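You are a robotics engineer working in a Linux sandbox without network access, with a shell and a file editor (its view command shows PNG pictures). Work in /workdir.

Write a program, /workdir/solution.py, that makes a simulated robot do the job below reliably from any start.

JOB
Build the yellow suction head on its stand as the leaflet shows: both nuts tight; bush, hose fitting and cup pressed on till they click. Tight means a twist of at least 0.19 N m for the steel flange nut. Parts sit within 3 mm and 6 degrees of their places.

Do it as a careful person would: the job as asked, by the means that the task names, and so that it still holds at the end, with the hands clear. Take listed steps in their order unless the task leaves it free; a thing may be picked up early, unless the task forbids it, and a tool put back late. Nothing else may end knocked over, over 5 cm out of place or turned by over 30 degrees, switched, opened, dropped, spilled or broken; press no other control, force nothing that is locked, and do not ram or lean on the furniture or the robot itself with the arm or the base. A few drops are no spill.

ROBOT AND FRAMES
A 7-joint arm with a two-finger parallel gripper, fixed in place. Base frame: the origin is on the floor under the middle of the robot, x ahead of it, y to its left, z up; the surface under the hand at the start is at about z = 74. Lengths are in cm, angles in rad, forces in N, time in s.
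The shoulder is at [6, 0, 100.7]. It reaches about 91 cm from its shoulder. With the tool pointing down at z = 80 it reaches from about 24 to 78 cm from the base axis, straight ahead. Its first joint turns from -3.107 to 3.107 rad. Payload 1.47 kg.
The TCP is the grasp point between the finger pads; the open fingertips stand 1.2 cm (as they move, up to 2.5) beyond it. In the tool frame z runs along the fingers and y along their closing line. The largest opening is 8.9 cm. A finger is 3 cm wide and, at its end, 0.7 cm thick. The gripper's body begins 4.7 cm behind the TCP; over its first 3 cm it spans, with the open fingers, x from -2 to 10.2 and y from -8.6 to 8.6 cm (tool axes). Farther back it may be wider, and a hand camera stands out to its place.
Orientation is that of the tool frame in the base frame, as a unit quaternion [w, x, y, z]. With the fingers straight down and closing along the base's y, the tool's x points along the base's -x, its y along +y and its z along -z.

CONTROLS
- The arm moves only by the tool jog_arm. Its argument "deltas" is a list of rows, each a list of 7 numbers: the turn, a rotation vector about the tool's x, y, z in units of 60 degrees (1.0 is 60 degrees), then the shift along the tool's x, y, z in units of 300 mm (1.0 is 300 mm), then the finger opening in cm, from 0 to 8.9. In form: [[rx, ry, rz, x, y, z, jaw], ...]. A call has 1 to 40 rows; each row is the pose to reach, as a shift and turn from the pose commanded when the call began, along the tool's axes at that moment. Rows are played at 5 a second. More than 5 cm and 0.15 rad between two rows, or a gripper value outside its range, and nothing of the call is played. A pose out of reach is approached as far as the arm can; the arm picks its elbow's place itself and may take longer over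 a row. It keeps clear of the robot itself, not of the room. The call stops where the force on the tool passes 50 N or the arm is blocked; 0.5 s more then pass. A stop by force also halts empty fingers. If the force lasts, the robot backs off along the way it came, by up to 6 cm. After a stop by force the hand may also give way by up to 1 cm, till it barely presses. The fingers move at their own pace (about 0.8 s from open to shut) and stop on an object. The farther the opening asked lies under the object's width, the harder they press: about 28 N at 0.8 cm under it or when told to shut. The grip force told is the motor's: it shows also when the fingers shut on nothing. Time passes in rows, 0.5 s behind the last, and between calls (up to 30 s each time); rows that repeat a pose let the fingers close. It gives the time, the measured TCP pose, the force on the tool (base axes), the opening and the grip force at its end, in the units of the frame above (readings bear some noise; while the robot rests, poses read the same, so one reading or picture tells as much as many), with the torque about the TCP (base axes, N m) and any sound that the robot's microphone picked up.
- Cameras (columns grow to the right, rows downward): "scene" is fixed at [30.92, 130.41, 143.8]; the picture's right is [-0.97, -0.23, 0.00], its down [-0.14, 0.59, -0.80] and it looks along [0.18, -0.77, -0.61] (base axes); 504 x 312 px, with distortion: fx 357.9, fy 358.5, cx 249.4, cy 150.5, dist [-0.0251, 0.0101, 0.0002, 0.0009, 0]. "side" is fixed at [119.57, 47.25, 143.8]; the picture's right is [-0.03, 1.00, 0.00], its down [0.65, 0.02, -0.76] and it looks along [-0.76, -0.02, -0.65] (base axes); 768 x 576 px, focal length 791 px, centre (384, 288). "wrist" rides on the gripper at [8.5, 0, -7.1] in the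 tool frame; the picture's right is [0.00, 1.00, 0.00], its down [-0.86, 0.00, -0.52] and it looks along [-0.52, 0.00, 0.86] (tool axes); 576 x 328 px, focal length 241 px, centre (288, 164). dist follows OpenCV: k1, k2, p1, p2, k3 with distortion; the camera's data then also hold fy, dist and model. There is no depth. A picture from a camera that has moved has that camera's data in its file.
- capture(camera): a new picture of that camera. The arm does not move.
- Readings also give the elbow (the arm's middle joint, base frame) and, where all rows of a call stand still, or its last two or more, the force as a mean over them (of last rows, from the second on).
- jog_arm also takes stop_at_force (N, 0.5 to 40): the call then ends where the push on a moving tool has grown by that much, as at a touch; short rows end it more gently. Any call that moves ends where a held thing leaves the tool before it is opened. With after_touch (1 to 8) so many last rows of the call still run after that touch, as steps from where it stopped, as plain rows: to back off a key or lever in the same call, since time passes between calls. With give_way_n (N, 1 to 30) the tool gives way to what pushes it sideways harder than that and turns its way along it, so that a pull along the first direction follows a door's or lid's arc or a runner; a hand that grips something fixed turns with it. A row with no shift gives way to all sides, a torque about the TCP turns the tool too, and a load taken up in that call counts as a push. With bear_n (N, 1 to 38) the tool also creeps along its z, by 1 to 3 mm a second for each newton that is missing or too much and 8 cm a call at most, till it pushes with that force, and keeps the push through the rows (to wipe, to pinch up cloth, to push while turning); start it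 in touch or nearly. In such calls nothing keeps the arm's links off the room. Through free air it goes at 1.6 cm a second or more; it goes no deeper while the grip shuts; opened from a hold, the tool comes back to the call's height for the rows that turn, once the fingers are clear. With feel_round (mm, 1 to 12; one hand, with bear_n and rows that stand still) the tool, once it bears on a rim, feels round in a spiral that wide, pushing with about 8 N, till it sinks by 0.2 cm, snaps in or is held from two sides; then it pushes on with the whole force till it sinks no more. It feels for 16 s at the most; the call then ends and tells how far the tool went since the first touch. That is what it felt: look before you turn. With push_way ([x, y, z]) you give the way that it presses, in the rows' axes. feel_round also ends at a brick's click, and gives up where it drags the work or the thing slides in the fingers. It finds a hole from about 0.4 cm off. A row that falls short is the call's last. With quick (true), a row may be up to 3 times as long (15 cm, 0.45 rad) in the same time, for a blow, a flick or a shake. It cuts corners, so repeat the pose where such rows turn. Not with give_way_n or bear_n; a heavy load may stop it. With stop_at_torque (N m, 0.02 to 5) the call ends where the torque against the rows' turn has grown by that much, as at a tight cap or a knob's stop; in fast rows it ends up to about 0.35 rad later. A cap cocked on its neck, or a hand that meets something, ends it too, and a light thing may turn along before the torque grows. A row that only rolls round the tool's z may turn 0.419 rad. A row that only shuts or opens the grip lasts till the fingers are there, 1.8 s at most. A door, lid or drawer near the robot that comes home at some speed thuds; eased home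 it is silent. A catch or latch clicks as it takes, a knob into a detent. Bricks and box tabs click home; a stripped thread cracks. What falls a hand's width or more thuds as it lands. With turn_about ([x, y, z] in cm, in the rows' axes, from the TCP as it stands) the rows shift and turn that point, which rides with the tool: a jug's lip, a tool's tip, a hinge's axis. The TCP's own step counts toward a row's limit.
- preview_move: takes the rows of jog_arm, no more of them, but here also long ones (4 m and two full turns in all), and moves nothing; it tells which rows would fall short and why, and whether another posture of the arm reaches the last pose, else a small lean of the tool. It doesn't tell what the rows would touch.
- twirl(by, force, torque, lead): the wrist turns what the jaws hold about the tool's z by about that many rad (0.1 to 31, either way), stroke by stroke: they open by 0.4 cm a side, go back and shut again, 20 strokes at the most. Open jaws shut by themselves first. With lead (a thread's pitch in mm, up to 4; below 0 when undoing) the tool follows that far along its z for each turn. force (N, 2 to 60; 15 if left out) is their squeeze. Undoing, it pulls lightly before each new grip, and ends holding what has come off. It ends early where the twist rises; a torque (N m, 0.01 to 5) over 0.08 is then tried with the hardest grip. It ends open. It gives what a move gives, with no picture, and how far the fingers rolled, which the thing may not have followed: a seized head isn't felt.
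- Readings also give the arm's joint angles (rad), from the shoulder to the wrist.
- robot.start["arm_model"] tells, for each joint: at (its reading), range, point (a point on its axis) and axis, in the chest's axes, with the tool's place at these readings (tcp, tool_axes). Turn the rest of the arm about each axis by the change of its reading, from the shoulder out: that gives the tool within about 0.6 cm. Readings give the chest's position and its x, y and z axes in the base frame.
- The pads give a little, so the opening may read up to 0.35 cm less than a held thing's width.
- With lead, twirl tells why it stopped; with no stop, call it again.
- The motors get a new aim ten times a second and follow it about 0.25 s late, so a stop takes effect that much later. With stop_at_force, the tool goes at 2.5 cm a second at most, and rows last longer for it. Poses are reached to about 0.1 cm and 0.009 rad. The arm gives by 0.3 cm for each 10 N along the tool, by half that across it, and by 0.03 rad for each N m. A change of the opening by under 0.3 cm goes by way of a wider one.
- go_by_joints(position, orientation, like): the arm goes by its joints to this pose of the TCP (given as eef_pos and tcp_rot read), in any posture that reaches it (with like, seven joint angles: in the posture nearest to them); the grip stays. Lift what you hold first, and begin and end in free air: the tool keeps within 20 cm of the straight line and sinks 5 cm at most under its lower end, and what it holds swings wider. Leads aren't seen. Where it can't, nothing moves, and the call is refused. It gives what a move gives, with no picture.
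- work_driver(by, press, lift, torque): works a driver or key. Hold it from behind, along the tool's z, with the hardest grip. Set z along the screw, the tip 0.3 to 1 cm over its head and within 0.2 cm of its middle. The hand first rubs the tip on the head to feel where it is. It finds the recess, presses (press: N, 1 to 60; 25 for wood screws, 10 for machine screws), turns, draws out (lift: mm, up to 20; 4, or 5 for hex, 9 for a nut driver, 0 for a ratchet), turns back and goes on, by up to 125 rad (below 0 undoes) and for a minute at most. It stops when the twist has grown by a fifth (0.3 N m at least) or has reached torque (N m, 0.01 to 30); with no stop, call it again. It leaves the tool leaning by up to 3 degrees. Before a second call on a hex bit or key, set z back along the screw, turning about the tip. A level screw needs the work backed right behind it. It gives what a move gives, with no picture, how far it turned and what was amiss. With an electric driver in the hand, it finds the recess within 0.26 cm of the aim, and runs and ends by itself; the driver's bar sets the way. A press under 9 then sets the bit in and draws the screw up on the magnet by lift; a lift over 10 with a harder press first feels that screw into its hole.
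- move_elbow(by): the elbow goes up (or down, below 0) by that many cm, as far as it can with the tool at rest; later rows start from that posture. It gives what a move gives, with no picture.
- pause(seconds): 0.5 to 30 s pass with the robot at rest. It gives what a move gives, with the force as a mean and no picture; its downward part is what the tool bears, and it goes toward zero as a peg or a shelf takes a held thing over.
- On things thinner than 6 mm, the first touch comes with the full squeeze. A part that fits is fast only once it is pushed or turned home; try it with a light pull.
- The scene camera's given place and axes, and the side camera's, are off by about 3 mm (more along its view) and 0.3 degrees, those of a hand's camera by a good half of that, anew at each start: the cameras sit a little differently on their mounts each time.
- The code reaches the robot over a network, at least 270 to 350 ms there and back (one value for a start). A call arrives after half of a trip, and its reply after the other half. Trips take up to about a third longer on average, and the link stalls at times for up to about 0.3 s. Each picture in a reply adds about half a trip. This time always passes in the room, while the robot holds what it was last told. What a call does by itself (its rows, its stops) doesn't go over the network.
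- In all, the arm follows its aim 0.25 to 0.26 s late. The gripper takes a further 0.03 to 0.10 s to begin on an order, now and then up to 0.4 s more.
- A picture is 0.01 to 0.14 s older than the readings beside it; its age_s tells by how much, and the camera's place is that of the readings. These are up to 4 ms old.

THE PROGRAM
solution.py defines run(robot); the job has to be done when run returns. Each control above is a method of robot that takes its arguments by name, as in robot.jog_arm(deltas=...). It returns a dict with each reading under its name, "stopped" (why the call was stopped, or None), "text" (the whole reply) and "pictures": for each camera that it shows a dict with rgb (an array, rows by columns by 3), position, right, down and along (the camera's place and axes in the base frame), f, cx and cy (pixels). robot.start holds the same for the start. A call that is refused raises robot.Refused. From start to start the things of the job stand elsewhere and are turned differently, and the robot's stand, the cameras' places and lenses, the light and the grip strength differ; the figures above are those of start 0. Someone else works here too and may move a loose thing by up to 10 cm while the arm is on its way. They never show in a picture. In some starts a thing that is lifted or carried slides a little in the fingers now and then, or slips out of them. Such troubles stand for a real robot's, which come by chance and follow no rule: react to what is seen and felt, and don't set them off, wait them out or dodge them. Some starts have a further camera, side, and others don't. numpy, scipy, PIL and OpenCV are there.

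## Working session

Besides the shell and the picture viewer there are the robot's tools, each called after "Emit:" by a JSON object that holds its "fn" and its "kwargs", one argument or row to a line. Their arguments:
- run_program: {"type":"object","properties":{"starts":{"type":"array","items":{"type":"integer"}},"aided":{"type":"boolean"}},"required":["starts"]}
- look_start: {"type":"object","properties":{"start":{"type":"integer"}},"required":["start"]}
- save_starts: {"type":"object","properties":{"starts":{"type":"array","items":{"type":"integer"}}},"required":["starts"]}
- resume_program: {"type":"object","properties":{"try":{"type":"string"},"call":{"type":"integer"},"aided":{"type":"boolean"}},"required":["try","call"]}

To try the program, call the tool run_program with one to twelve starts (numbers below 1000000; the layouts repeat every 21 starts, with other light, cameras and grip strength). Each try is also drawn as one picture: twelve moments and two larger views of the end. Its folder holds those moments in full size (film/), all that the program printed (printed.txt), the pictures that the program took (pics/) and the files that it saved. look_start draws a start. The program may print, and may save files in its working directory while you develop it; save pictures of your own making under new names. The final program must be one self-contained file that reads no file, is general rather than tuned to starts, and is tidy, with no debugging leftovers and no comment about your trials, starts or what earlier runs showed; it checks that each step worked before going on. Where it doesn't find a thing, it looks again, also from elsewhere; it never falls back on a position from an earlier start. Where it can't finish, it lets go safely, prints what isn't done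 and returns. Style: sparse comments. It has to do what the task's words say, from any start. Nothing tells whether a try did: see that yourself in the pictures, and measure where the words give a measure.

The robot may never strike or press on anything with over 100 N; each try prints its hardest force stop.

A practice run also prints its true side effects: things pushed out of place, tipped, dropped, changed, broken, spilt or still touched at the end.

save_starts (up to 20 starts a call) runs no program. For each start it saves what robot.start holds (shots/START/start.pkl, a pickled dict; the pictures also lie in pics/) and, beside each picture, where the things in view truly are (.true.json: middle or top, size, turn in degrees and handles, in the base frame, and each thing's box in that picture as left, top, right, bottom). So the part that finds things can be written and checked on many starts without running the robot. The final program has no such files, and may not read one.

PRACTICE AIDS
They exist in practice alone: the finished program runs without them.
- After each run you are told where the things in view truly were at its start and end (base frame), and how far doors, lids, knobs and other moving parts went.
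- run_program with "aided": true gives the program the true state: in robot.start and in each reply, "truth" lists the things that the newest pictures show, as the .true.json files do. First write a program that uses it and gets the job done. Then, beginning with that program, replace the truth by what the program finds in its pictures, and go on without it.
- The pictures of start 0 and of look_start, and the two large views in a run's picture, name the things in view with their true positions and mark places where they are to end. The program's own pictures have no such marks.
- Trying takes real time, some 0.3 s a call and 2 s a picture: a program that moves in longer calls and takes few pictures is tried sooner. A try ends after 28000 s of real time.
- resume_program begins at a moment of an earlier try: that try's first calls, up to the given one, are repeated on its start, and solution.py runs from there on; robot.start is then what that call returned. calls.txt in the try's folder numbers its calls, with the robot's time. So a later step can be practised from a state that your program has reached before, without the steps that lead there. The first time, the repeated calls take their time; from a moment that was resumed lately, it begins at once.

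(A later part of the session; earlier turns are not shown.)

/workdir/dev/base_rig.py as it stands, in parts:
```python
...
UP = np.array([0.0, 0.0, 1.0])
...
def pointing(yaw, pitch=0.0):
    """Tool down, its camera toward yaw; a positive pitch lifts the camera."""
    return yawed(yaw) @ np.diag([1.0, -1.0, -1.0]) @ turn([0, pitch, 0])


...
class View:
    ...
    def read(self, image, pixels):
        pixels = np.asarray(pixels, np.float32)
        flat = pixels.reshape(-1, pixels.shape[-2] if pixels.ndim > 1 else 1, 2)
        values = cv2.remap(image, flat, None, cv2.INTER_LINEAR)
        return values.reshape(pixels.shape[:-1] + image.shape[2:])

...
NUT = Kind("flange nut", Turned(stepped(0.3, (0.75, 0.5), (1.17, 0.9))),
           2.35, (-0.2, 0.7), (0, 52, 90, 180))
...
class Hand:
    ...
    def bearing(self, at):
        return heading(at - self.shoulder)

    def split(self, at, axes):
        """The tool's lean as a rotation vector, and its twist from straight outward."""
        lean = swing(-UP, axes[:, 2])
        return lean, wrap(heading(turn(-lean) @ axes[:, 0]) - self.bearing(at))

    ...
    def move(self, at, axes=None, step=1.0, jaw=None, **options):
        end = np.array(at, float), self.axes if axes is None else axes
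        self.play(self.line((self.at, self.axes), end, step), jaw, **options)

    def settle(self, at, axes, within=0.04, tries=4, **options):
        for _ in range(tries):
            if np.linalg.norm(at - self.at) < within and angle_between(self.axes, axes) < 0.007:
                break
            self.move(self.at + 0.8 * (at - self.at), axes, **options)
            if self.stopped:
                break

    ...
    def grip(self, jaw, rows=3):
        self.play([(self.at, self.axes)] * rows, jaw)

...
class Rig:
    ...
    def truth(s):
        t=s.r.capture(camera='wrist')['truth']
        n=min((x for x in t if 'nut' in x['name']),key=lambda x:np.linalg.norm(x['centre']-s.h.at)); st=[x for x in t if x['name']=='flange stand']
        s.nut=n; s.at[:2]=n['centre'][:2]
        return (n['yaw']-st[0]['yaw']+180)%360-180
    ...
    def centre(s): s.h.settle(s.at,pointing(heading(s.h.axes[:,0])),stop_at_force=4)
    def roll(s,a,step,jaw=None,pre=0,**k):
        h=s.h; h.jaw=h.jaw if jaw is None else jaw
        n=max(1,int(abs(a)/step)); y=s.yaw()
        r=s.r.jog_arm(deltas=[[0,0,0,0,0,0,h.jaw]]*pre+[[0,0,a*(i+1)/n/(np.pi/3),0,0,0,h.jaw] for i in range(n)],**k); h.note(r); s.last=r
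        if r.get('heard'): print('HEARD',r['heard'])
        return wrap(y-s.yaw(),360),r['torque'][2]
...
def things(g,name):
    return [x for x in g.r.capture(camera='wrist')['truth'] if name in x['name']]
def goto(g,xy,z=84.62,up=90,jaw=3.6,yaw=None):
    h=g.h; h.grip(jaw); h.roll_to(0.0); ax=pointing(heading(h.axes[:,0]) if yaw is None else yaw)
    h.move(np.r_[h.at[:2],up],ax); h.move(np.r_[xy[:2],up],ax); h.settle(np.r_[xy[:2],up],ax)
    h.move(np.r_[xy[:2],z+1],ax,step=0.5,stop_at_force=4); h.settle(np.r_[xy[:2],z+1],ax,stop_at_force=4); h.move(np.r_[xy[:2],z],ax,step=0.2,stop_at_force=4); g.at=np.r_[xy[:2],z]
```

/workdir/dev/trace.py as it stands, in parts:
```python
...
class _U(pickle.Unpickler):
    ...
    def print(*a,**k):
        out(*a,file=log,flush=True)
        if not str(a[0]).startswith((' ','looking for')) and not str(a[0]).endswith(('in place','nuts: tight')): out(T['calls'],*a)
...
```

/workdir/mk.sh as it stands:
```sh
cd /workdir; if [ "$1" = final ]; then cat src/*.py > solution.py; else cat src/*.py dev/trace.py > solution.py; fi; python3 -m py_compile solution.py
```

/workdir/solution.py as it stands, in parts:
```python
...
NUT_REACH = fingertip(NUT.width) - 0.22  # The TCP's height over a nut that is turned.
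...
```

```bash
cd /workdir; python3 - <<'EOF'
L=[l.split() for l in open('runs/065_start433/calls.txt')]
out=[];prev=None;n=0
for l in L:
    if len(l)<4 or not l[0].isdigit(): continue
    k=l[3]
    if k==prev: n+=1
    else:
        if prev: out.append(f"{first}:{prev[:3]}x{n}" if prev!='jog_arm' else f"j{n}")
        prev=k;n=1;first=l[0]
print(' '.join(out))
EOF
ls runs/065_start433; cat dev/base_rig.py
```

```text
j3 4:capx1 j2 7:capx1 j1 9:capx1 j1 11:capx1 j1 13:capx1 j1 15:capx1 j1 17:capx1 j1 19:capx1 j1 21:capx1 j1 23:capx1 j1 25:capx1 j1 27:capx1 j5 33:capx1 j1 35:capx1 j1 37:capx1 j1 39:capx1 j10 50:capx1 j1 52:capx1 j1 54:capx1 j1 56:capx1 j1 58:capx1 j1 60:capx1 j1 62:capx1 j1 64:capx1 j1 66:capx1 j1 68:capx1 j1 70:capx1 j1 72:capx1 j1 74:capx1 j1 76:capx1 j1 78:capx1 j1 80:capx1 j1 82:capx1 j4 87:capx1 j10 98:capx1 j1 100:capx1 j1 102:capx1 j1 104:capx1 j1 106:capx1 j1 108:capx1 j1 110:capx1 j5 116:capx1 j12 129:capx1 j1 131:capx1 j1 133:capx1 j1 135:capx1 j1 137:capx1 j1 139:capx1 j1 141:capx1 j9 151:capx1 j8 160:capx1 j1 162:capx1 j1 164:capx1 j5 170:twix1 j2 173:twix1 j4 178:twix1 j4 183:capx1 j1 185:capx1 j1 187:capx1 j1 189:capx1 j1 191:capx1 j1 193:capx1 j1 195:capx1 j7 203:capx1 j10 214:capx1 j1 216:capx1 j1 218:capx1 j7 226:twix1 j4 231:twix1 j2 234:twix1 j4 239:capx1 j1 241:capx1 j1 243:capx1 j46 290:paux1 j5 296:capx1 j1 298:capx1 j1 300:capx1 j56 357:paux1 j5 363:capx1 j1 365:capx1 j1 367:capx1 j40 408:paux1 j17 426:twix1 j4 431:capx1 j1 433:capx1 j1 435:capx1 j46 482:paux1 j5 488:capx1 j1 490:capx1 j1 492:capx1 j35 528:paux1 j24 553:twix1 j4 558:capx1 j1 560:capx1 j1 562:capx1 j52 615:paux1 j5 621:capx1 j1 623:capx1 j1 625:capx1 j24 650:paux1 j21 672:paux1 j7 680:paux1 j8 689:twix1 j4 694:capx1 j1 696:capx1 j1 698:capx1 j39 738:paux1 j5 744:capx1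 j1 746:capx1 j1 748:capx1 j1 750:capx1 j1 752:capx1 j1 754:capx1 j1 756:capx1 j9 766:capx1 j11 778:capx1 j1 780:capx1 j1 782:capx1 j1 784:capx1 j1 786:capx1 j1 788:capx1 j1 790:capx1 j8 799:capx1 j11 811:capx1 j1 813:capx1 j1 815:capx1 j1 817:capx1 j10 828:capx1 j1 830:capx1 j1 832:capx1 j1 834:capx1 j1 836:capx1 j1 838:capx1 j1 840:capx1 j1 842:capx1 j1 844:capx1 j1 846:capx1 j1 848:capx1 j1 850:capx1 j1 852:capx1 j1 854:capx1 j1 856:capx1 j1 858:capx1 j1 860:capx1 j1 862:capx1 j1 864:capx1 j1 866:capx1 j5 872:capx1 j11 884:capx1 j1 886:capx1 j1 888:capx1 j1 890:capx1 j9 900:capx1 j11 912:capx1 j1 914:capx1 j1 916:capx1 j1 918:capx1 j9 928:capx1 j11 940:capx1 j1 942:capx1 j1 944:capx1 j1 946:capx1 j1 948:capx1 j1 950:capx1 j1 952:capx1 j4 957:capx1 j11 969:capx1 j1 971:capx1 j1 973:capx1 974:movx1 j1 976:capx1 j1 978:capx1 j1 980:capx1 j1 982:capx1 j8 991:capx1 j11 1003:capx1 j1 1005:capx1 j1 1007:capx1
calls.txt
film
film.png
pics
printed.txt
solution.py
"""Builds the yellow suction head on its stand. Lengths are in cm, forces in N."""
import re
from functools import cache, cached_property
from itertools import product

import cv2
import numpy as np
from scipy.spatial.transform import Rotation

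UP = np.array([0.0, 0.0, 1.0])


class Trouble(Exception):
    """A step didn't work."""


class Lost(Trouble):
    """A part showed nowhere."""


def unit(v):
    v = np.asarray(v, float)
    return v / np.maximum(np.linalg.norm(v, axis=-1, keepdims=True), 1e-9)


def turn(vector):
    return Rotation.from_rotvec(vector).as_matrix()


def turn_of(matrix):
    return Rotation.from_matrix(matrix).as_rotvec()


def yawed(angle):
    c, s = np.cos(angle), np.sin(angle)
    return np.array([[c, -s, 0], [s, c, 0], [0, 0, 1.0]])


def wrap(angle, period=2 * np.pi):
    return (angle + period / 2) % period - period / 2


def heading(v):
    return np.arctan2(v[1], v[0])


def apart(a, b):
    return np.hypot(a[0] - b[0], a[1] - b[1])


def between(a, b):
    return np.arccos(np.clip(np.dot(a, b), -1, 1))


def angle_between(axes, others):
    return np.linalg.norm(turn_of(axes.T @ others))


def degrees_range(*limits):
    return np.radians(np.arange(*limits))


def tilted(yaw, tilt):
    """A frame whose z leans by tilt toward yaw."""
    return yawed(yaw) @ turn([0, tilt, 0])


def swing(start, end):
    """The least turn that takes one direction to another."""
    return unit(np.cross(start, end)) * between(start, end)


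def pointing(yaw, pitch=0.0):
    """Tool down, its camera toward yaw; a positive pitch lifts the camera."""
    return yawed(yaw) @ np.diag([1.0, -1.0, -1.0]) @ turn([0, pitch, 0])


def ring(radius, z=0.0, spacing=0.1):
    a = np.linspace(0, 2 * np.pi, max(12, int(2 * np.pi * radius / spacing)), endpoint=False)
    c, s = np.cos(a), np.sin(a)
    return np.c_[radius * c, radius * s, np.full(len(a), z)], np.c_[-s, c, 0 * a]


def segment(start, end, spacing=0.1):
    count = max(2, int(np.linalg.norm(end - start) / spacing))
    share = (np.arange(count)[:, None] + 0.5) / count
    return start + share * (end - start), np.tile(unit(end - start), (count, 1))


class Turned:
    """A round part, given by the (radius, z) outline of its half section."""
    spins = (0.0,)

    def __init__(self, section, spacing=0.1):
        self.section = np.array(section, float)
        self.spacing = spacing
        self.radius = self.section[:, 0].max()
        self.low, self.high = self.section[:, 1].min(), self.section[:, 1].max()
        cells = np.round((self.section - [0, self.low]) * 100).astype(np.int32) + [0, 5]
        solid = cv2.fillPoly(np.zeros(cells.max(0)[::-1] + 6, np.uint8), [cells], 1)
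        self.solid = cv2.erode(solid, np.ones((3, 3), np.uint8)) > 0
        self.skin = np.vstack([ring(r, z, 1.0)[0] for r, z in self.section])
        self.outlines = {}

    def contains(self, points):
        r = np.minimum(np.hypot(points[..., 0], points[..., 1]) * 100, self.solid.shape[1] - 1)
        z = np.clip((points[..., 2] - self.low) * 100 + 5.5, 0, self.solid.shape[0] - 1)
        return self.solid[z.astype(int), r.astype(int)]

    def outline_at(self, degrees):
        eye = tilted(0, np.radians(degrees))[:, 2]
        pieces = [ring(r, z, self.spacing) for r, z in self.section if r > 0]
        for (r0, z0), (r1, z1) in zip(self.section, self.section[1:]):
            if z1 - z0 < 0.15 or abs((r1 - r0) * eye[2]) >= (z1 - z0) * eye[0]:
                continue
            graze = np.arccos((r1 - r0) * eye[2] / ((z1 - z0) * eye[0]))
            pieces += [segment(yawed(a) @ [r0, 0, z0], yawed(a) @ [r1, 0, z1], self.spacing)
                       for a in (graze, -graze)]
        return self.unhidden(pieces, eye)

    def unhidden(self, pieces, eye):
        points, tangents = (np.vstack(x) for x in zip(*pieces))
        rays = points[:, None] + np.arange(0.04, 2 * self.radius + 2, 0.04)[:, None] * eye
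        seen = ~self.contains(rays).any(1)
        return points[seen], tangents[seen]

    def outline(self, eye):
        """The edge points and their tangents that show from eye, in the part's frame."""
        degrees = 3 * round(np.degrees(between(unit(eye), UP)) / 3)
        if degrees not in self.outlines:
            self.outlines[degrees] = self.outline_at(degrees)
        spin = yawed(heading(eye)).T
        return tuple(x @ spin for x in self.outlines[degrees])

    def drop(self, axis):
        """How far the lowest point lies under the origin."""
        return np.max(self.section[:, 0] * np.hypot(*axis[:2]) - self.section[:, 1] * axis[2])


class Hexed(Turned):
    """A round part whose widest stretch is a hexagon, its flats facing along x."""
    spins = np.radians([0, 15, 30, 45])

    def outline(self, eye):
        eye, pieces = unit(eye), []
        low, high = self.section[self.section[:, 0] == self.radius, 1]
        facing = [np.cos(k * np.pi / 3 - heading(eye)) > 0 for k in range(6)]
        corners = [yawed((k - 0.5) * np.pi / 3) @ [1.155 * self.radius, 0, 0] for k in range(7)]
        for k in range(6):
            if facing[k] or facing[k - 1]:
                pieces.append(segment(corners[k] + low * UP, corners[k] + high * UP))
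            pieces += [segment(corners[k] + z * UP, corners[k + 1] + z * UP)
                       for z, end in ((low, -1), (high, 1)) if facing[k] or end * eye[2] > 0]
        points, tangents = super().outline(eye)
        slim = np.hypot(points[:, 0], points[:, 1]) < self.radius - 0.05
        flats = self.unhidden(pieces, eye)
        return np.vstack([points[slim], flats[0]]), np.vstack([tangents[slim], flats[1]])


class Plate:
    """A flat part whose top is at z = 0: the hull of some circles, with holes."""
    spins = (0.0,)

    def __init__(self, circles, thickness, holes=(), spacing=0.25):
        self.spacing, self.thickness = spacing, thickness
        cloud = np.vstack([ring(r, 0, 0.02)[0][:, :2] + (x, y) for x, y, r in circles])
        hull = cloud[cv2.convexHull(cloud.astype(np.float32), returnPoints=False)[:, 0]]
        hull = np.vstack([hull, hull[:1]])
        way = np.r_[0, np.cumsum(np.linalg.norm(np.diff(hull, axis=0), axis=1))]
        at = np.arange(0, way[-1], spacing)
        self.rim = np.c_[np.interp(at, way, hull[:, 0]), np.interp(at, way, hull[:, 1]), 0 * at]
        self.along = unit(np.roll(self.rim, -1, 0) - np.roll(self.rim, 1, 0))
        self.skin = self.rim[::4] - thickness * UP
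        self.holes = [(ring(r)[0] + (x, y, 0), ring(r)[1]) for x, y, r in holes]

    def outline(self, eye):
        facing = np.sum((eye - self.rim) * np.cross(self.along, UP), axis=1) > 0
        pieces = [(self.rim - np.outer(facing * self.thickness, UP), self.along), *self.holes]
        return tuple(np.vstack(x) for x in zip(*pieces))


def oblong(x0, x1, y0, y1, radius):
    return [(x, y, radius) for x in (x0 + radius, x1 - radius) for y in (y0 + radius, y1 - radius)]


def fingertip(opening):
    """How far the fingertips stand beyond the TCP."""
    return np.sqrt(5.47 ** 2 - (opening / 2 - 0.9) ** 2) - 2.94


def finger_boxes(opening):
    y, z = opening / 2, fingertip(opening)
    one = [((-1.5, 1.5), (y, y + 0.7), (z - 3.8, z)),
           ((-1.0, 1.0), (y + 0.4, y + 1.35), (z - 4.0, z - 0.6)),
           ((-1.5, 1.5), (y - 0.1, y + 2.0), (z - 5.4, z - 3.7)),
           ((-1.5, 1.5), (y + 0.5, y + 3.3), (z - 7.0, z - 4.9)),
           ((-0.7, 0.7), (y + 2.0, y + 4.6), (z - 8.5, z - 5.8))]
    return one + [(xs, (-ys[1], -ys[0]), zs) for xs, ys, zs in one]


def box_points(box, spacing):
    axes = [np.linspace(a, b, int((b - a) / spacing) + 2) for a, b in box]
    return np.stack(np.meshgrid(*axes), -1).reshape(-1, 3)


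LENS_AT = np.array([8.5, 0.0, -7.1])
LENS_AXES = np.array([[0, 1, 0], [-0.8558, 0, -0.5174], [-0.5174, 0, 0.8558]]).T


class View:
    """A picture of the hand camera. mount corrects the camera's place and turn."""

    def __init__(self, picture, opening, mount, white=None):
        self.given = (np.array(picture["position"], float),
                      np.array([picture[k] for k in ("right", "down", "along")], float).T)
        self.f = picture["f"]
        self.middle = np.array([picture["cx"], picture["cy"]]) - 0.5
        self.remount(mount)
        self.rgb = np.asarray(picture["rgb"], np.float32)
        self.free = np.ones(self.rgb.shape[:2], np.uint8)
        for box in finger_boxes(opening):
            seen = (box_points(box, 9) - LENS_AT) @ LENS_AXES
            corners = np.round(self.middle + self.f * seen[:, :2] / seen[:, 2:]).astype(np.int32)
            cv2.fillConvexPoly(self.free, cv2.convexHull(corners), 0)
        self.free = cv2.erode(self.free, np.ones((11, 11), np.uint8), borderValue=0)
        pixels = self.rgb[self.free > 0][::7]
        level = np.percentile(pixels.mean(1), 75)
        bright = pixels[pixels.mean(1) >= level]
        palest = np.median(bright[bright[:, 2] >= np.median(bright[:, 2])], axis=0)
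        self.white = np.maximum(palest, 60) if white is None else white
        smooth = cv2.GaussianBlur(self.rgb * (200 / max(level, 60)), (0, 0), 0.6)
        self.gx = cv2.Scharr(smooth, -1, 1, 0, scale=1 / 32)
        self.gy = cv2.Scharr(smooth, -1, 0, 1, scale=1 / 32)
        xx, yy, xy = (self.gx ** 2).mean(2), (self.gy ** 2).mean(2), (self.gx * self.gy).mean(2)
        norm = self.free / (xx + yy + 0.4 * cv2.GaussianBlur(xx + yy, (0, 0), 1.5) + 4.0 ** 2)
        self.edges = np.dstack([(xx - yy) * norm, 2 * xy * norm]).astype(np.float32)

    @cached_property
    def soft_edges(self):
        return cv2.GaussianBlur(self.edges, (0, 0), 1.2)

    @cached_property
    def corners(self):
        """High where edges run all ways."""
        size = np.linalg.norm(self.edges, axis=2)
        total, aligned = (cv2.GaussianBlur(x, (0, 0), 6)
                          for x in (size ** 2, self.edges * size[..., None]))
        return total - np.linalg.norm(aligned, axis=2)

    def remount(self, mount):
        place, axes = self.given
        self.eye, self.axes = place + axes @ mount[:3], axes @ turn(mount[3:6])

    def project(self, points):
        seen = (points - self.eye) @ self.axes
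        return self.middle + self.f * seen[..., :2] / np.maximum(seen[..., 2:], 0.5)

    def read(self, image, pixels):
        pixels = np.asarray(pixels, np.float32)
        flat = pixels.reshape(-1, pixels.shape[-2] if pixels.ndim > 1 else 1, 2)
        values = cv2.remap(image, flat, None, cv2.INTER_LINEAR)
        return values.reshape(pixels.shape[:-1] + image.shape[2:])

    def shows(self, points):
        return self.read(self.free, self.project(points)) > 0

    def trace(self, shape, axes, origin):
        """A shape's outline: its own points, their pixels, normals and lengths in pixels."""
        points, tangents = shape.outline(np.linalg.solve(axes, self.eye - origin))
        pixels = self.project(points @ axes.T + origin)
        step = self.project((points + 0.01 * tangents) @ axes.T + origin) - pixels
        return points, pixels, unit(step[:, ::-1] * [1, -1]), 10 * np.hypot(*step.T)

    def nearest_edges(self, pixels, normals, reach):
        """Along each normal: the offset of the best edge, its weight and its bright side."""
        steps = np.arange(-reach - 0.5, reach + 0.6, 0.5)
        probes = pixels[:, None] + steps[:, None] * normals[:, None]
        gx, gy = self.read(self.gx, probes), self.read(self.gy, probes)
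        nx, ny = normals.T[:, :, None, None]
        across, along = gx * nx + gy * ny, gx * ny - gy * nx
        size = np.sqrt((across ** 2).mean(2))
        peak = (size[:, 1:-1] >= size[:, :-2]) & (size[:, 1:-1] > size[:, 2:])
        merit = peak * np.sqrt(size[:, 1:-1]) * np.exp(-0.7 * (steps[1:-1] / reach) ** 2)
        rows, best = np.arange(len(pixels)), merit.argmax(1) + 1
        a, b, c = (size[rows, best + k] for k in (-1, 0, 1))
        offset = steps[best] + np.clip(0.25 * (a - c) / np.minimum(a - 2 * b + c, -1e-6), -0.5, 0.5)
        weight = b ** 2 / (b ** 2 + 4 * (along[rows, best] ** 2).mean(1) + 8.0 ** 2)
        weight *= peak.any(1) * self.read(self.free, pixels)
        return offset, weight, np.sign(across[rows, best].sum(1))


def doubled(normals):
    nx, ny = normals.T
    return np.c_[nx * nx - ny * ny, 2 * nx * ny]


def support(views, bodies):
    """The share of the bodies' outlines that lies on edges in the pictures."""
    found = total = 1e-6
    for view in views:
        for body in bodies:
            _, pixels, normals, lengths = view.trace(*body)
            found += lengths @ np.sum(view.read(view.edges, pixels) * doubled(normals), axis=1)
< truncated lines 312-755 >
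... (0, -0.35, 0.35) for y in (0, -0.35, 0.35)]
    best = max(fits, key=lambda x: support(views, build(x)) - 0.05 * np.linalg.norm(x))
    return best * (np.linalg.norm(best * [1, 1, 0, 8]) > 0.12)


def recognise(views, bench, spot, kinds, span=1.2):
    """The best pose of each kind of part resting near a spot, best first."""
    at, surfaces = bench.local(spot), bench.surfaces()
    blocking = surfaces + OBSTACLES
    feet = np.vstack([plan_grid(at[0] - span, at[0] + span, at[1] - span, at[1] + span, top, 0.15)
                      .reshape(-1, 3) for top in sorted({round(s[6], 2) for s in surfaces})])
    feet = feet[(distance_to(surfaces, feet - 0.1 * UP) < 0.2)
                & (distance_to(blocking, feet + 0.6 * UP) > 0.3)]
    shifts = feet @ bench.axes.T + bench.origin - spot
    found = []
    for kind in kinds:
        guesses = [(9.0, Part(kind, yawed(spin), bench.world(x, y, h - kind.grip[0])))
                   for x, y, _, h in HOLDERS for spin in kind.shape.spins[::2]
                   if kind in (STEM, FITTING) and apart(at, (x, y)) < 2 * span]
        for tilt in kind.rests if len(feet) else ():
            scores = []
            yaws = degrees_range(0, 360, 8 if kind is STEM else 15)
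            for yaw in yaws if np.sin(tilt) > 0.1 else kind.shape.spins:
                axes = tilted(yaw, tilt)
                origin = spot + shifts.mean(0) + kind.shape.drop(axes[:, 2]) * UP
                around = shifts - shifts.mean(0)
                sums = [sweep(v, (kind.shape, axes, origin), around) for v in views]
                score = sum(s for s, _ in sums) / sum(n for _, n in sums)
                scores.append((score.max(), Part(kind, axes, origin + around[score.argmax()])))
            guesses += sorted(scores, key=lambda g: -g[0])[:2]
        guesses = [g for _, g in sorted(guesses, key=lambda g: -g[0])[:4]]
        if guesses:
            fitted = [fit_part(views, g, (4, 3, 2, 1.5, 1.5)) for g in guesses]
            for part in fitted:
                part.merit *= bench.plausible(part)
            found.append(likeliest(fitted))
    return sorted(found, key=lambda p: -p.merit)


def likely_spots(views, bench, most=36):
    """Places where the pictures agree on edges that run all ways."""
    step, maps, grids = 0.25, [], []
    for height in (0.0, 0.8, 1.8, ARM_TOP + 0.7):
        grid = plan_grid(*WORK_AREA[:2], WORK_AREA[2] - 0.5, WORK_AREA[3], height, step)
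        points = grid @ bench.axes.T + bench.origin
        total, count = 0, 0
        for view in views:
            corners = np.maximum(view.read(view.corners, view.project(points)), 0)
            weight = view.shows(points) / np.linalg.norm(points - view.eye, axis=2) ** 4
            total = total + weight * np.sqrt(corners)
            count = count + weight
        borne = height < FLANGE_TOP or distance_to(bench.surfaces(), grid) < 1.0
        maps.append(borne * total / (count + 3e-7))
        grids.append(points)
    score, level = np.max(maps, axis=0).astype(np.float32), np.argmax(maps, axis=0)
    spots = []
    while len(spots) < most:
        _, best, _, cell = cv2.minMaxLoc(score)
        if best < 0.16:
            break
        spots.append(grids[level[cell[1], cell[0]]][cell[1], cell[0]])
        cv2.circle(score, cell, 8, 0, -1)
    return spots


def possible_parts(views, bench, kinds):
    """All that might be a small part, the likeliest first."""
    options, spots = [], likely_spots(views, bench)
    if any(part.kind is ARM and bench.local(part.origin)[2] > FLANGE_TOP for part in bench.parts):
        spots += [bench.world(x, y, BASE_TOP + 0.5)
                  for x in (4, 6.2, 8.4, 10.6, 12.8) for y in (-2.2, 0, 2.2)]
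    for spot in spots:
        near = bench.seeing(views, spot + 0.5 * UP, most=4)
        if len(near) >= 2:
            options += recognise(near, bench, spot, kinds)
    return sorted((p for p in options if p.merit > 0.17), key=lambda p: -p.merit)


def choose_parts(options, wanted, known):
    """One place for each wanted kind, as far as the options go."""
    wanted, chosen = list(wanted), []
    for part in options:
        if part.kind in wanted and all(np.linalg.norm(part.origin - other.origin) > 1.9
                                       for other in chosen + known):
            wanted.remove(part.kind)
            chosen.append(part)
    return chosen


OPEN = 8.9
NEAREST, FARTHEST = 15.0, 63.4  # The wrist's distance from the shoulder.
BODY_BOXES = [((-2.1, 2.8), (-5, 5), (-8, -4.5)), ((-3.7, 3.7), (-5, 5), (-15, -8)),
              ((-5.7, -3.2), (-3.5, 3.5), (-11.6, -7.8)), ((7.4, 10.9), (-1.4, 1.4), (-9.7, -6.3)),
              ((3.5, 7.5), (-0.6, 0.6), (-12.5, -9)), ((-4.5, 4.5), (-4.5, 4.5), (-28, -15))]


def skin(box, spacing):
    points = box_points(box, spacing)
    return points[np.isclose(points[..., None], box).any((1, 2))]


BODY_POINTS = np.vstack([skin(box, 2.5) for box in BODY_BOXES])


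def finger_points(opening):
    return np.vstack([skin(box, 0.8 if k % 5 < 2 else 1.6)
                      for k, box in enumerate(finger_boxes(opening))])


class Hand:
    """Moves the tool and keeps the newest readings."""

    def __init__(self, robot):
        self.robot = robot
        model, chest = robot.start["arm_model"], np.array(robot.start["chest position"])
        frame = np.array(robot.start["chest axes"]).T
        self.zero, self.limits = np.array(model["at"]), np.array(model["range"])
        self.pivots = np.array(model["point"]) @ frame.T + chest
        self.hinges = unit(np.array(model["axis"]) @ frame.T)
        self.home = frame @ model["tcp"] + chest, frame @ np.array(model["tool_axes"]).T
        self.shoulder = self.pivots[1]
        self.offset = np.zeros(3)  # From the arm's readings to the places that the camera gives.
        self.clicks = self.pops = 0
        self.note(robot.start)
        self.jaw = min(OPEN, self.width)

    def note(self, reply):
        self.stopped, self.width = reply["stopped"] or "", reply["width"]
        self.at, self.joints = reply["eef_pos"] + self.offset, np.array(reply["joint angles"])
        self.axes = Rotation.from_quat(np.roll(reply["tcp_rot"], -1)).as_matrix()
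        self.listen(reply)

    def listen(self, reply):
        heard = str(reply.get("heard", ""))
        self.clicks += heard.count("snap") + heard.count("click")
        self.pops += heard.count("pop")

    def bearing(self, at):
        return heading(at - self.shoulder)

    def split(self, at, axes):
        """The tool's lean as a rotation vector, and its twist from straight outward."""
        lean = swing(-UP, axes[:, 2])
        return lean, wrap(heading(turn(-lean) @ axes[:, 0]) - self.bearing(at))

    def chain(self, angles):
        axes, shift, hinges, pivots = np.eye(3), np.zeros(3), [], []
        for spin, hinge, pivot in zip(turn(self.hinges * (angles - self.zero)[:, None]),
                                      self.hinges, self.pivots):
            hinges.append(axes @ hinge)
            pivots.append(axes @ pivot + shift)
            axes, shift = axes @ spin, shift + axes @ (pivot - spin @ pivot)
        return axes @ self.home[0] + shift, axes @ self.home[1], np.array(hinges), np.array(pivots)

    def posture(self, at, axes):
        """Joint angles for a pose with the elbow up, or None."""
        angles = np.array([self.bearing(at), 0.4, 0, 1.8, 0, 0.8, -self.split(at, axes)[1]])
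        for k in range(50):
            now, now_axes, hinges, pivots = self.chain(angles)
            error = np.r_[at - now, 30 * turn_of(axes @ now_axes.T)]
            if k > 10 and np.linalg.norm(error) < 0.05:
                return angles
            slopes = np.vstack([np.cross(hinges, now - pivots).T, 30 * hinges.T])
            inverse = slopes.T @ np.linalg.inv(slopes @ slopes.T + 4 * np.eye(6))
            ease = -angles * [0, 0, 0.3, 0, 0.1, 0, 0] * (k < 30)
            step = inverse @ (error - slopes @ ease) + ease
            angles = np.clip(angles + step / max(1, abs(step).max() / 0.3),
                             self.limits[:, 0] + 0.05, self.limits[:, 1] - 0.05)
        return None

    def wrist(self, at, axes):
        """Roughly where the wrist is, from the shoulder."""
        out = at - 24.7 * axes[:, 2] - self.shoulder
        return out - 7.6 * unit(out - (out @ axes[:, 2]) * axes[:, 2])

    def within(self, at, axes, near=NEAREST, far=FARTHEST):
        """The nearest place at this height that the arm reaches."""
        for _ in range(30):
            wrist = self.wrist(at, axes)
            stretch = np.linalg.norm(wrist)
            if near - 0.05 < stretch < far + 0.05:
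                break
            at = at + unit(wrist * [1, 1, 0]) * (np.clip(stretch, near, far) - stretch)
        return at

    def play(self, poses, jaw=None, **options):
        self.jaw = self.jaw if jaw is None else float(np.clip(jaw, 0, OPEN))
        for first in range(0, len(poses), 40):
            origin, frame = (self.at, self.axes) if first == 0 else poses[first - 1]
            rows = [[*(turn_of(frame.T @ axes) / (np.pi / 3)).tolist(),
                     *(frame.T @ (at - origin) / 30).tolist(), self.jaw]
                    for at, axes in poses[first:first + 40]]
            self.note(self.robot.jog_arm(deltas=rows, **options))
            if self.stopped:
                break

    def line(self, start, end, step, angle=0.11):
        """Poses from start to end; the wrist takes the way round that its joint allows."""
        (lean0, twist0), (lean1, twist1) = self.split(*start), self.split(*end)
        sweep_angle = wrap(self.bearing(end[0]) - self.bearing(start[0])) + twist1 - twist0
        if between(start[1][:, 0], end[1][:, 0]) < 0.2:
            sweep_angle = wrap(sweep_angle)
        count = int(max(np.linalg.norm(end[0] - start[0]) / step,
                        (abs(sweep_angle) + np.linalg.norm(lean1 - lean0)) / angle)) + 1
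        yaw = twist0 + self.bearing(start[0])
        return [(start[0] + s * (end[0] - start[0]),
                 turn(lean0 + s * (lean1 - lean0)) @ pointing(yaw + s * sweep_angle))
                for s in np.arange(1, count + 1) / count]

    def move(self, at, axes=None, step=1.0, jaw=None, **options):
        end = np.array(at, float), self.axes if axes is None else axes
        self.play(self.line((self.at, self.axes), end, step), jaw, **options)

    def settle(self, at, axes, within=0.04, tries=4, **options):
        for _ in range(tries):
            if np.linalg.norm(at - self.at) < within and angle_between(self.axes, axes) < 0.007:
                break
            self.move(self.at + 0.8 * (at - self.at), axes, **options)
            if self.stopped:
                break

    def raise_elbow(self):
        if abs(self.joints[2]) > 0.9:
            self.note(self.robot.move_elbow(by=10))

    def climb(self, height):
        """Goes up, turning as need be to keep the wrist's joints off their ends."""
        for _ in range(14):
            if self.at[2] > height - 1.5 or "force" in self.stopped:
                break
            eased = np.r_[self.joints[:4], np.clip(self.joints, *(self.limits + [0.3, -0.3]).T)[4:]]
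            spin = turn_of(self.chain(self.joints)[1].T @ self.chain(eased)[1])
            shift = np.clip(self.within(self.at + 3 * UP, self.axes) - self.at, -3, 3)
            self.play([(self.at + s * shift, self.axes @ turn(s * spin))
                       for s in (0.25, 0.5, 0.75, 1)], stop_at_force=10)

    def roll_to(self, angle):
        """Rolls about the tool's z till the last joint reads so."""
        by = (angle - self.joints[6]) * np.sign(self.hinges[6] @ self.home[1][:, 2])
        self.play([(self.at, self.axes @ yawed(roll))
                   for roll in np.linspace(0, by, int(abs(by) / 0.14) + 2)[1:]])

    def unwind(self):
        if abs(self.joints[6]) > 2.0:
            self.roll_to(1.5 * np.sign(self.joints[6]))

    def grip(self, jaw, rows=3):
        self.play([(self.at, self.axes)] * rows, jaw)

    def bear(self, force, rows=5, **options):
        """Pushes straight down."""
        self.play([(self.at, self.axes)] * rows, bear_n=force, push_way=(-UP @ self.axes).tolist(),
                  **options)



np.set_printoptions(precision=2,suppress=True,linewidth=200)
class Rig:
    def __init__(s,robot,z=84.62):
        s.r=robot; s.h=Hand(robot); s.at=np.r_[s.h.at[:2],z]
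    def truth(s):
        t=s.r.capture(camera='wrist')['truth']
        n=min((x for x in t if 'nut' in x['name']),key=lambda x:np.linalg.norm(x['centre']-s.h.at)); st=[x for x in t if x['name']=='flange stand']
        s.nut=n; s.at[:2]=n['centre'][:2]
        return (n['yaw']-st[0]['yaw']+180)%360-180
    def yaw(s): return np.degrees(heading(s.h.axes[:,0]))
    def centre(s): s.h.settle(s.at,pointing(heading(s.h.axes[:,0])),stop_at_force=4)
    def roll(s,a,step,jaw=None,pre=0,**k):
        h=s.h; h.jaw=h.jaw if jaw is None else jaw
        n=max(1,int(abs(a)/step)); y=s.yaw()
        r=s.r.jog_arm(deltas=[[0,0,0,0,0,0,h.jaw]]*pre+[[0,0,a*(i+1)/n/(np.pi/3),0,0,0,h.jaw] for i in range(n)],**k); h.note(r); s.last=r
        if r.get('heard'): print('HEARD',r['heard'])
        return wrap(y-s.yaw(),360),r['torque'][2]
    def flats(g):
        g.truth(); g.roll(-np.radians(wrap(g.nut['yaw']-g.yaw(),36)),0.1); g.centre()
    def wait(g,ts=(1,3,8)):
        seq=[g.truth()]
        for s in ts:
            g.r.pause(seconds=s); seq.append(g.truth())
        return [round(x) for x in seq]
    def stroke(g,step,by,hold=0,tag='',**k):
        h=g.h; h.grip(3.6); h.roll_to(0.0); g.truth(); g.centre(); g.flats(); h.grip(0,4); a=g.truth(); w=h.width
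        d,T=g.roll(by,step,**k); st=h.stopped[:18]; b=g.truth(); w2=h.width; F=g.last['force']
        held=g.wait((hold,))[1] if hold else ''
        h.grip(3.6)
        print(f"{tag} step {step}: gripped {a:.0f} w {w} -> {b:.0f} fingers {d:.0f} T {T} F {F} w {w2} {st} held {held} open {g.wait()}")
    def show(g):
        for x in g.r.capture(camera='wrist')['truth']:
            if x['centre'][2]>78: print('   ',x['name'],x['centre'],x['size'],x['yaw'],x['tilt'],x['foot_top_z'])

def tw(g,by,tq,lead=1.0,force=20,wait=(1,3,8)):
    h=g.h; g.truth(); g.centre(); h.grip(1.05,5); r=g.r.twirl(by=by,force=force,torque=tq,lead=lead); h.note(r); h.jaw=3.2; st=h.stopped
    print('twirl',by,tq,re.findall(r'rolled: ([-\d.]+)\nstrokes: (\d+)',r['text']),st[-50:],g.wait(wait),g.nut['centre'],r.get('heard',''))
    return st
def things(g,name):
    return [x for x in g.r.capture(camera='wrist')['truth'] if name in x['name']]
def goto(g,xy,z=84.62,up=90,jaw=3.6,yaw=None):
    h=g.h; h.grip(jaw); h.roll_to(0.0); ax=pointing(heading(h.axes[:,0]) if yaw is None else yaw)
    h.move(np.r_[h.at[:2],up],ax); h.move(np.r_[xy[:2],up],ax); h.settle(np.r_[xy[:2],up],ax)
    h.move(np.r_[xy[:2],z+1],ax,step=0.5,stop_at_force=4); h.settle(np.r_[xy[:2],z+1],ax,stop_at_force=4); h.move(np.r_[xy[:2],z],ax,step=0.2,stop_at_force=4); g.at=np.r_[xy[:2],z]
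```

View /workdir/runs/065_start433/film.png

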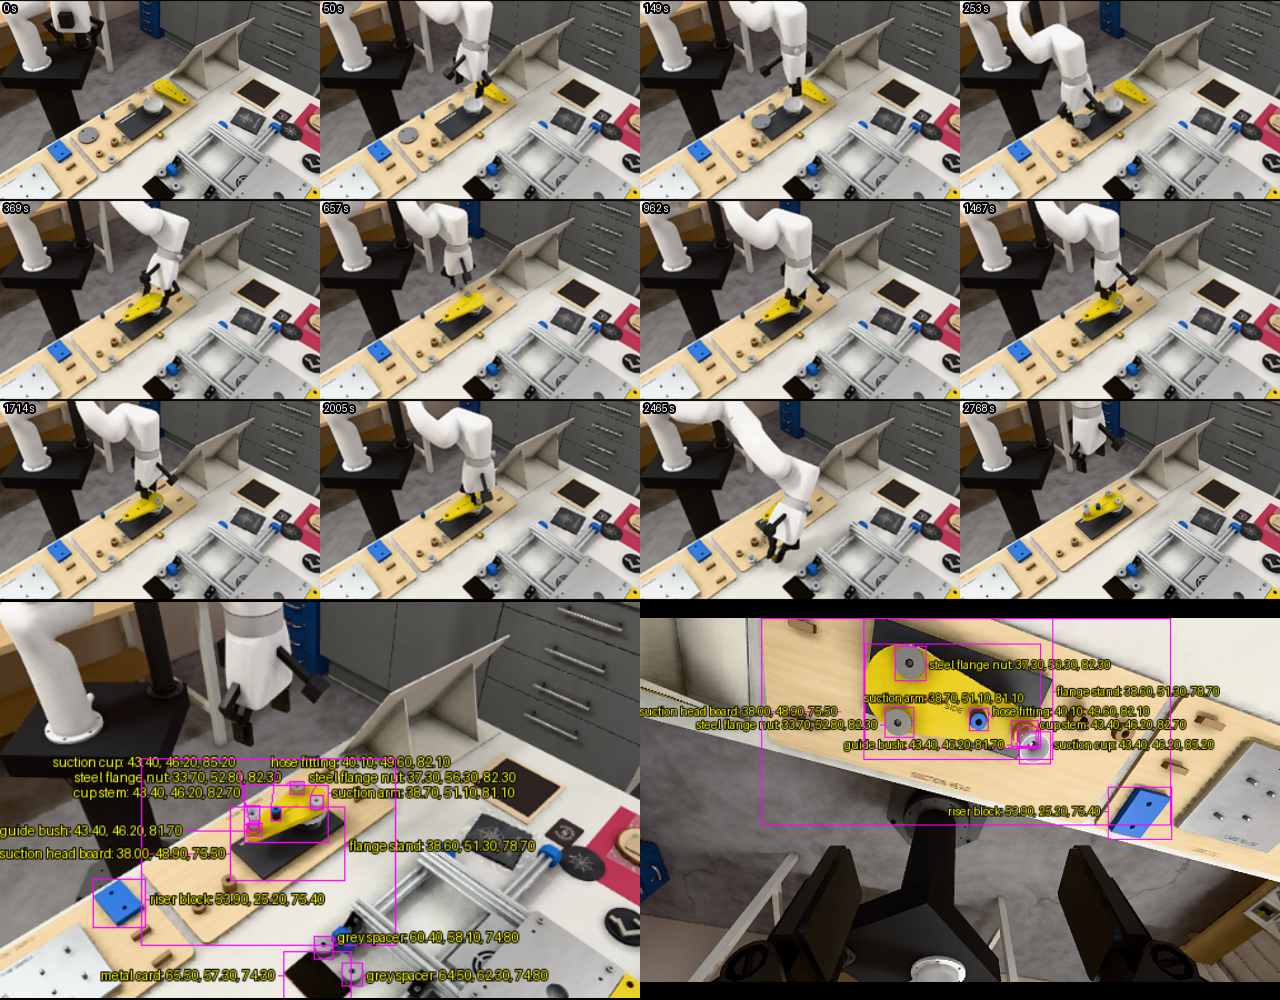

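```bash
cd /workdir; sed -n '/^np.set_printoptions(precision=2,suppress/,$p' dev/base_rig.py > dev/rig.py; cat > /tmp/exp.py <<'EOF'

def run(robot):
    g=Rig(robot); h=g.h
    h.move(np.r_[h.at[:2],max(h.at[2],100)],step=2)
    nuts=[x for x in things(g,'flange nut')]
    h.move([36,54,100],pointing(h.bearing(np.array([36,54,0]))),step=2)
    nuts=[x for x in things(g,'flange nut')] or nuts
    print([(x['centre'],x['yaw']) for x in nuts])
    for n in sorted(nuts,key=lambda x:-x['centre'][1]):
        if n['centre'][2]<82: continue
        goto(g,n['centre'],jaw=4.0); g.truth(); g.centre(); ax=h.axes.copy()
        for tq,jaw,dz,step in ((.32,1.05,0,.035),(.27,1.05,0,.035),(.25,1.05,0,.035),(.23,1.05,0,.035),(.22,1.05,0,.035),(.21,1.05,0,.035),(.20,1.05,0,.035),(.25,0,0,.035),(.23,0,0,.035),(.25,1.05,0,.015),(.25,1.05,0,.07),(.25,1.05,-.2,.035),(.25,1.05,.2,.035)):
            h.move(g.at+dz*UP,ax,stop_at_force=4); h.settle(g.at+dz*UP,ax,stop_at_force=4); h.grip(jaw,5); t0=h.twist
            d,T=g.roll(min(.84,39*step),step,stop_at_torque=tq); st=h.stopped; gf=g.last['grasp_force']; h.grip(4.0,4)
            print(tq,jaw,dz,step,f"g{gf} t0 {t0} T {T} fingers {d:.0f}",re.findall('row ([0-9]+)',st),'torque' in st,'nut',g.truth())
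EOF
(echo "import re"; cat src/[a-d]_*.py dev/rig.py /tmp/exp.py) > solution.py; python3 -m py_compile solution.py; python3 - <<'EOF'
import glob
exec(''.join(open(f).read() for f in sorted(glob.glob('/workdir/src/*.py'))))
print(NUT_REACH+82.3, NUT.width)
EOF
```

```text
84.6030829208424 2.35
```

Emit:
{"fn": "resume_program", "kwargs": {
  "try": "065_start433",
  "call": 243,
  "aided": true
}}

```text
start 433: the program ran to its end; ended at 1262 s after 224 calls; force stops 0; side effects: none; picture: runs/066_start433/film.png
truly, at the start (base frame, cm): flange disc middle [47.0, 32.9, 75.2], turned -35.0 degrees; suction arm middle [25.4, 61.2, 76.1], turned 45.0 degrees; cup stem middle [49.6, 45.7, 76.9], turned 132.0 degrees; steel flange nut middle [24.0, 49.0, 75.5], turned 58.0 degrees; steel flange nut middle [33.4, 46.2, 75.5], turned -127.0 degrees; guide bush middle [46.1, 57.2, 75.1], turned 133.0 degrees; hose fitting middle [39.0, 36.5, 76.2], turned 172.0 degrees; suction cup middle [56.9, 42.7, 75.9], turned 164.0 degrees; suction head board middle [38.2, 48.8, 75.5], turned -45.0 degrees; flange stand middle [38.8, 51.3, 78.7], turned -45.0 degrees; riser block middle [53.9, 25.2, 75.4], turned -43.0 degrees
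truly, at the end (base frame, cm): flange disc middle [35.6, 54.4, 80.2], turned -45.0 degrees; suction arm middle [38.9, 51.0, 81.1], turned -46.0 degrees; cup stem middle [49.7, 45.7, 76.9], turned 132.0 degrees; steel flange nut middle [37.4, 56.2, 82.3], turned 22.0 degrees; steel flange nut middle [33.9, 52.7, 82.3], turned -123.0 degrees; guide bush middle [46.1, 57.2, 75.1], turned 133.0 degrees; hose fitting middle [39.0, 36.5, 76.2], turned 172.0 degrees; suction cup middle [56.9, 42.6, 75.9], turned 164.0 degrees; flange stand middle [38.8, 51.2, 78.7], turned -45.0 degrees; suction head board middle [38.2, 48.8, 75.5], turned -45.0 degrees; grey spacer middle [60.4, 58.1, 74.8], turned -45.0 degrees; grey spacer middle [64.5, 62.3, 74.8], turned -45.0 degrees; metal card middle [65.5, 57.3, 74.3], turned -45.0 degrees; riser block middle [53.9, 25.2, 75.4], turned -43.0 degrees; suction head leaflet middle [9.9, 78.5, 85.1], turned -49.0 degrees; engraved slate coaster middle [37.4, 88.9, 74.3], turned -34.0 degrees
[([37.4, 56.2, 82.3], 39.0), ([33.8, 52.7, 82.3], -102.0)]
0.32 1.05 0 0.035 g21.3 t0 0.03 T 0.18 fingers 48 [] False nut 70.0
0.27 1.05 0 0.035 g20.5 t0 -0.03 T 0.05 fingers 8 ['5'] True nut 69.0
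0.25 1.05 0 0.035 g20.8 t0 -0.06 T 0.08 fingers 8 ['5'] True nut 69.0
0.23 1.05 0 0.035 g20.8 t0 -0.02 T 0.03 fingers 8 ['5'] True nut 69.0
0.22 1.05 0 0.035 g20.8 t0 -0.08 T -0.06 fingers 7 ['5'] True nut 69.0
0.21 1.05 0 0.035 g20.4 t0 0.0 T -0.03 fingers 7 ['5'] True nut 69.0
0.2 1.05 0 0.035 g20.9 t0 -0.05 T -0.03 fingers 7 ['5'] True nut 69.0
0.25 0 0 0.035 g21.0 t0 -0.04 T -0.03 fingers 9 ['5'] True nut 68.0
0.23 0 0 0.035 g20.9 t0 -0.02 T -0.05 fingers 8 ['6'] True nut 68.0
0.25 1.05 0 0.015 g20.8 t0 -0.04 T 0.03 fingers 9 ['12'] True nut 68.0
0.25 1.05 0 0.07 g21.1 t0 -0.03 T 0.05 fingers 9 ['4'] True nut 67.0
0.25 1.05 -0.2 0.035 g21.0 t0 -0.05 T -0.03 fingers 9 ['6'] True nut 67.0
0.25 1.05 0.2 0.035 g20.5 t0 0.01 T 0.03 fingers 11 ['6'] True nut 67.0
0.32 1.05 0 0.035 g20.4 t0 0.02 T 0.23 fingers 48 [] False nut -75.0
0.27 1.05 0 0.035 g21.7 t0 0.0 T 0.01 fingers 47 ['23'] True nut -76.0
0.25 1.05 0 0.035 g20.9 t0 -0.02 T -0.01 fingers 11 ['6'] True nut -76.0
0.23 1.05 0 0.035 g20.6 t0 -0.07 T -0.01 fingers 10 ['6'] True nut -76.0
0.22 1.05 0 0.035 g21.0 t0 -0.04 T 0.03 fingers 11 ['6'] True nut -77.0
0.21 1.05 0 0.035 g20.6 t0 -0.01 T -0.06 fingers 10 ['6'] True nut -77.0
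0.2 1.05 0 0.035 g20.9 t0 -0.03 T -0.01 fingers 10 ['6'] True nut -77.0
0.25 0 0 0.035 g21.0 t0 0.06 T 0.06 fingers 11 ['7'] True nut -77.0
0.23 0 0 0.035 g21.4 t0 0.03 T -0.03 fingers 11 ['7'] True nut -77.0
0.25 1.05 0 0.015 g21.1 t0 -0.05 T 0.01 fingers 12 ['15'] True nut -78.0
0.25 1.05 0 0.07 g20.9 t0 -0.02 T 0.02 fingers 12 ['5'] True nut -78.0
0.25 1.05 -0.2 0.035 g20.5 t0 0.0 T 0.02 fingers 11 ['7'] True nut -78.0
0.25 1.05 0.2 0.035 g20.7 t0 -0.06 T 0.0 fingers 13 ['7'] True nut -78.0
```

```bash
cd /workdir; sh mk.sh final; cmp solution.py dev/final_064.py && echo restored; python3 - <<'EOF'
import glob
for f in ['runs/065_start433/calls.txt']+[g for g in sorted(glob.glob('runs/06[25]_*/calls.txt')) if '433' not in g]:
    L=[l.split() for l in open(f)]; L=[(int(l[0]),float(l[1]),l[3]) for l in L if len(l)>3 and l[0].isdigit()]
    ps=[i for i,l in enumerate(L) if l[2]=='pause']
    a=max(i for i in range(ps[0]) if L[i][2]=='capture'); out=[]
    for i in range(a,ps[-1]+4):
        d=L[i][1]-L[i-1][1]; k=L[i][2]
        if k=='capture':
            if out[-1:]!=['|']: out.append('|')
        elif k=='pause': out.append('P')
        elif k=='twirl': out.append('TW')
        elif L[i-1][2]!='capture' and L[i+1][2]!='capture' and L[i-2][2]!='capture' and (d>3.5 or L[i+2][2]=='pause' or L[i-2][2]=='pause'): out.append(f"{d:.1f}")
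    print(f[14:17],' '.join(out))
EOF
```

```text
restored
433 | 8.9 7.3 7.3 7.3 7.2 2.0 P 1.3 | 7.7 7.4 7.3 7.2 7.2 6.8 2.2 P 1.3 | 6.9 6.9 6.5 6.5 6.5 2.5 P 3.6 6.5 TW | 6.9 6.5 6.5 6.5 6.8 2.5 P 1.3 | 6.4 7.3 6.5 6.5 2.6 P 3.7 6.4 6.5 TW | 6.4 6.1 6.5 6.4 6.5 6.5 2.9 P 1.3 | 6.4 6.4 3.1 P 3.8 6.5 6.5 2.9 P 3.7 2.9 P 3.6 TW | 6.5 6.5 6.4 6.5 2.9 P 1.4
414 | 8.9 6.5 6.4 7.2 1.9 P 3.6 1.4 P 3.7 1.8 P 1.2 | 7.6 6.9 1.5 P 1.5 | 7.2 7.3 7.3 7.3 2.2 P 1.3
416 | 8.9 7.0 6.9 6.8 5.0 P 3.7 4.9 P 1.3 | 7.2 6.9 2.6 P 3.7 6.9 6.6 2.7 P 1.5 | 6.9 6.8 6.9 7.0 1.3 P 1.3
417 | 8.0 6.8 5.2 P 1.2 | 8.4 2.1 P 3.6 2.3 P 3.6 1.8 P 1.2 | 7.2 6.8 1.2 P 3.5 1.2 P 1.1
418 | 7.1 P 1.2 | 8.9 6.4 3.8 P 1.2 | 7.7 6.8 7.0 1.3 P 4.5 1.3 P 3.8 1.3 P 3.7 1.3 P 3.8 TW | 6.5 6.6 4.2 P 1.3 | 6.0 6.5 6.5 1.3 P 1.2 | 6.2 6.5 4.3 P 1.3
419 | 9.3 4.3 P 1.3 | 5.5 P 1.2 | 6.9 7.0 4.5 P 1.2
420 | 8.4 P 1.3 | 6.8 P 1.3 | 6.9 2.9 P 1.2
421 | 8.5 4.5 P 1.3 | 7.9 P 3.6 2.1 P 3.8 1.7 P 1.1 | 6.5 6.8 4.5 P 1.2
422 | 6.4 P 1.2 | 8.6 P 1.2 | 4.4 P 1.3
423 | 7.8 P 1.2 | 7.8 P 1.2 | 6.9 1.2 P 1.1
424 | 8.8 7.6 6.4 1.1 P 1.2 | 8.0 7.2 2.7 P 3.7 6.4 2.8 P 1.1 | 6.9 6.9 1.3 P 1.2
425 | 8.8 6.6 6.9 6.9 1.3 P 1.2 | 9.6 6.9 6.9 6.9 1.3 P 1.1 | 7.3 7.6 7.3 1.7 P 1.2
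426 | 8.1 6.9 6.4 3.0 P 1.2 | 7.1 6.9 4.1 P 1.2 | 6.5 6.6 3.7 P 1.2
428 | 8.9 7.2 7.2 2.2 P 1.2 | 8.5 6.5 4.4 P 3.7 4.1 P 1.3 | 7.3 6.6 6.5 2.5 P 1.2
429 | 7.7 6.5 6.4 2.5 P 4.0 2.8 P 3.6 6.5 6.4 TW | 8.0 6.4 6.8 3.9 P 1.2 | 7.2 6.5 6.5 6.4 3.0 P 1.2 | 6.1 6.8 6.4 6.4 6.4 4.3 P 3.6 5.0 P 1.3
430 | 7.7 P 1.1 | 8.6 P 1.2 | 1.5 P 1.3
431 | 8.9 6.4 3.4 P 3.6 3.1 P 1.3 | 8.0 7.0 6.8 4.6 P 1.2 | 6.5 3.7 P 1.3
432 | 6.9 6.9 2.9 P 1.2 | 8.5 4.4 P 4.5 4.4 P 1.2 | 6.9 3.4 P 1.2
434 | 9.2 6.9 4.9 P 1.3 | 9.5 P 1.2 | 6.8 6.5 1.3 P 3.7 5.3 P 1.1
435 | 8.5 P 1.2 | 6.7 P 1.1 | 7.6 2.0 P 1.3
436 | 8.5 6.9 5.4 P 1.2 | 5.6 P 1.2 | 6.8 1.3 P 3.6 1.2 P 3.6 1.3 P 3.7 1.3 P 3.7 1.4 P 1.1
437 | 7.2 P 1.3 | 8.4 6.9 2.6 P 1.2 | 6.5 6.9 1.5 P 1.2
438 | 8.1 6.5 2.4 P 1.3 | 8.1 7.2 2.7 P 3.6 2.2 P 1.3 | 6.4 2.7 P 1.2
439 | 7.0 P 1.2 | 7.2 7.2 2.9 P 1.3 | 6.9 5.3 P 1.2
```

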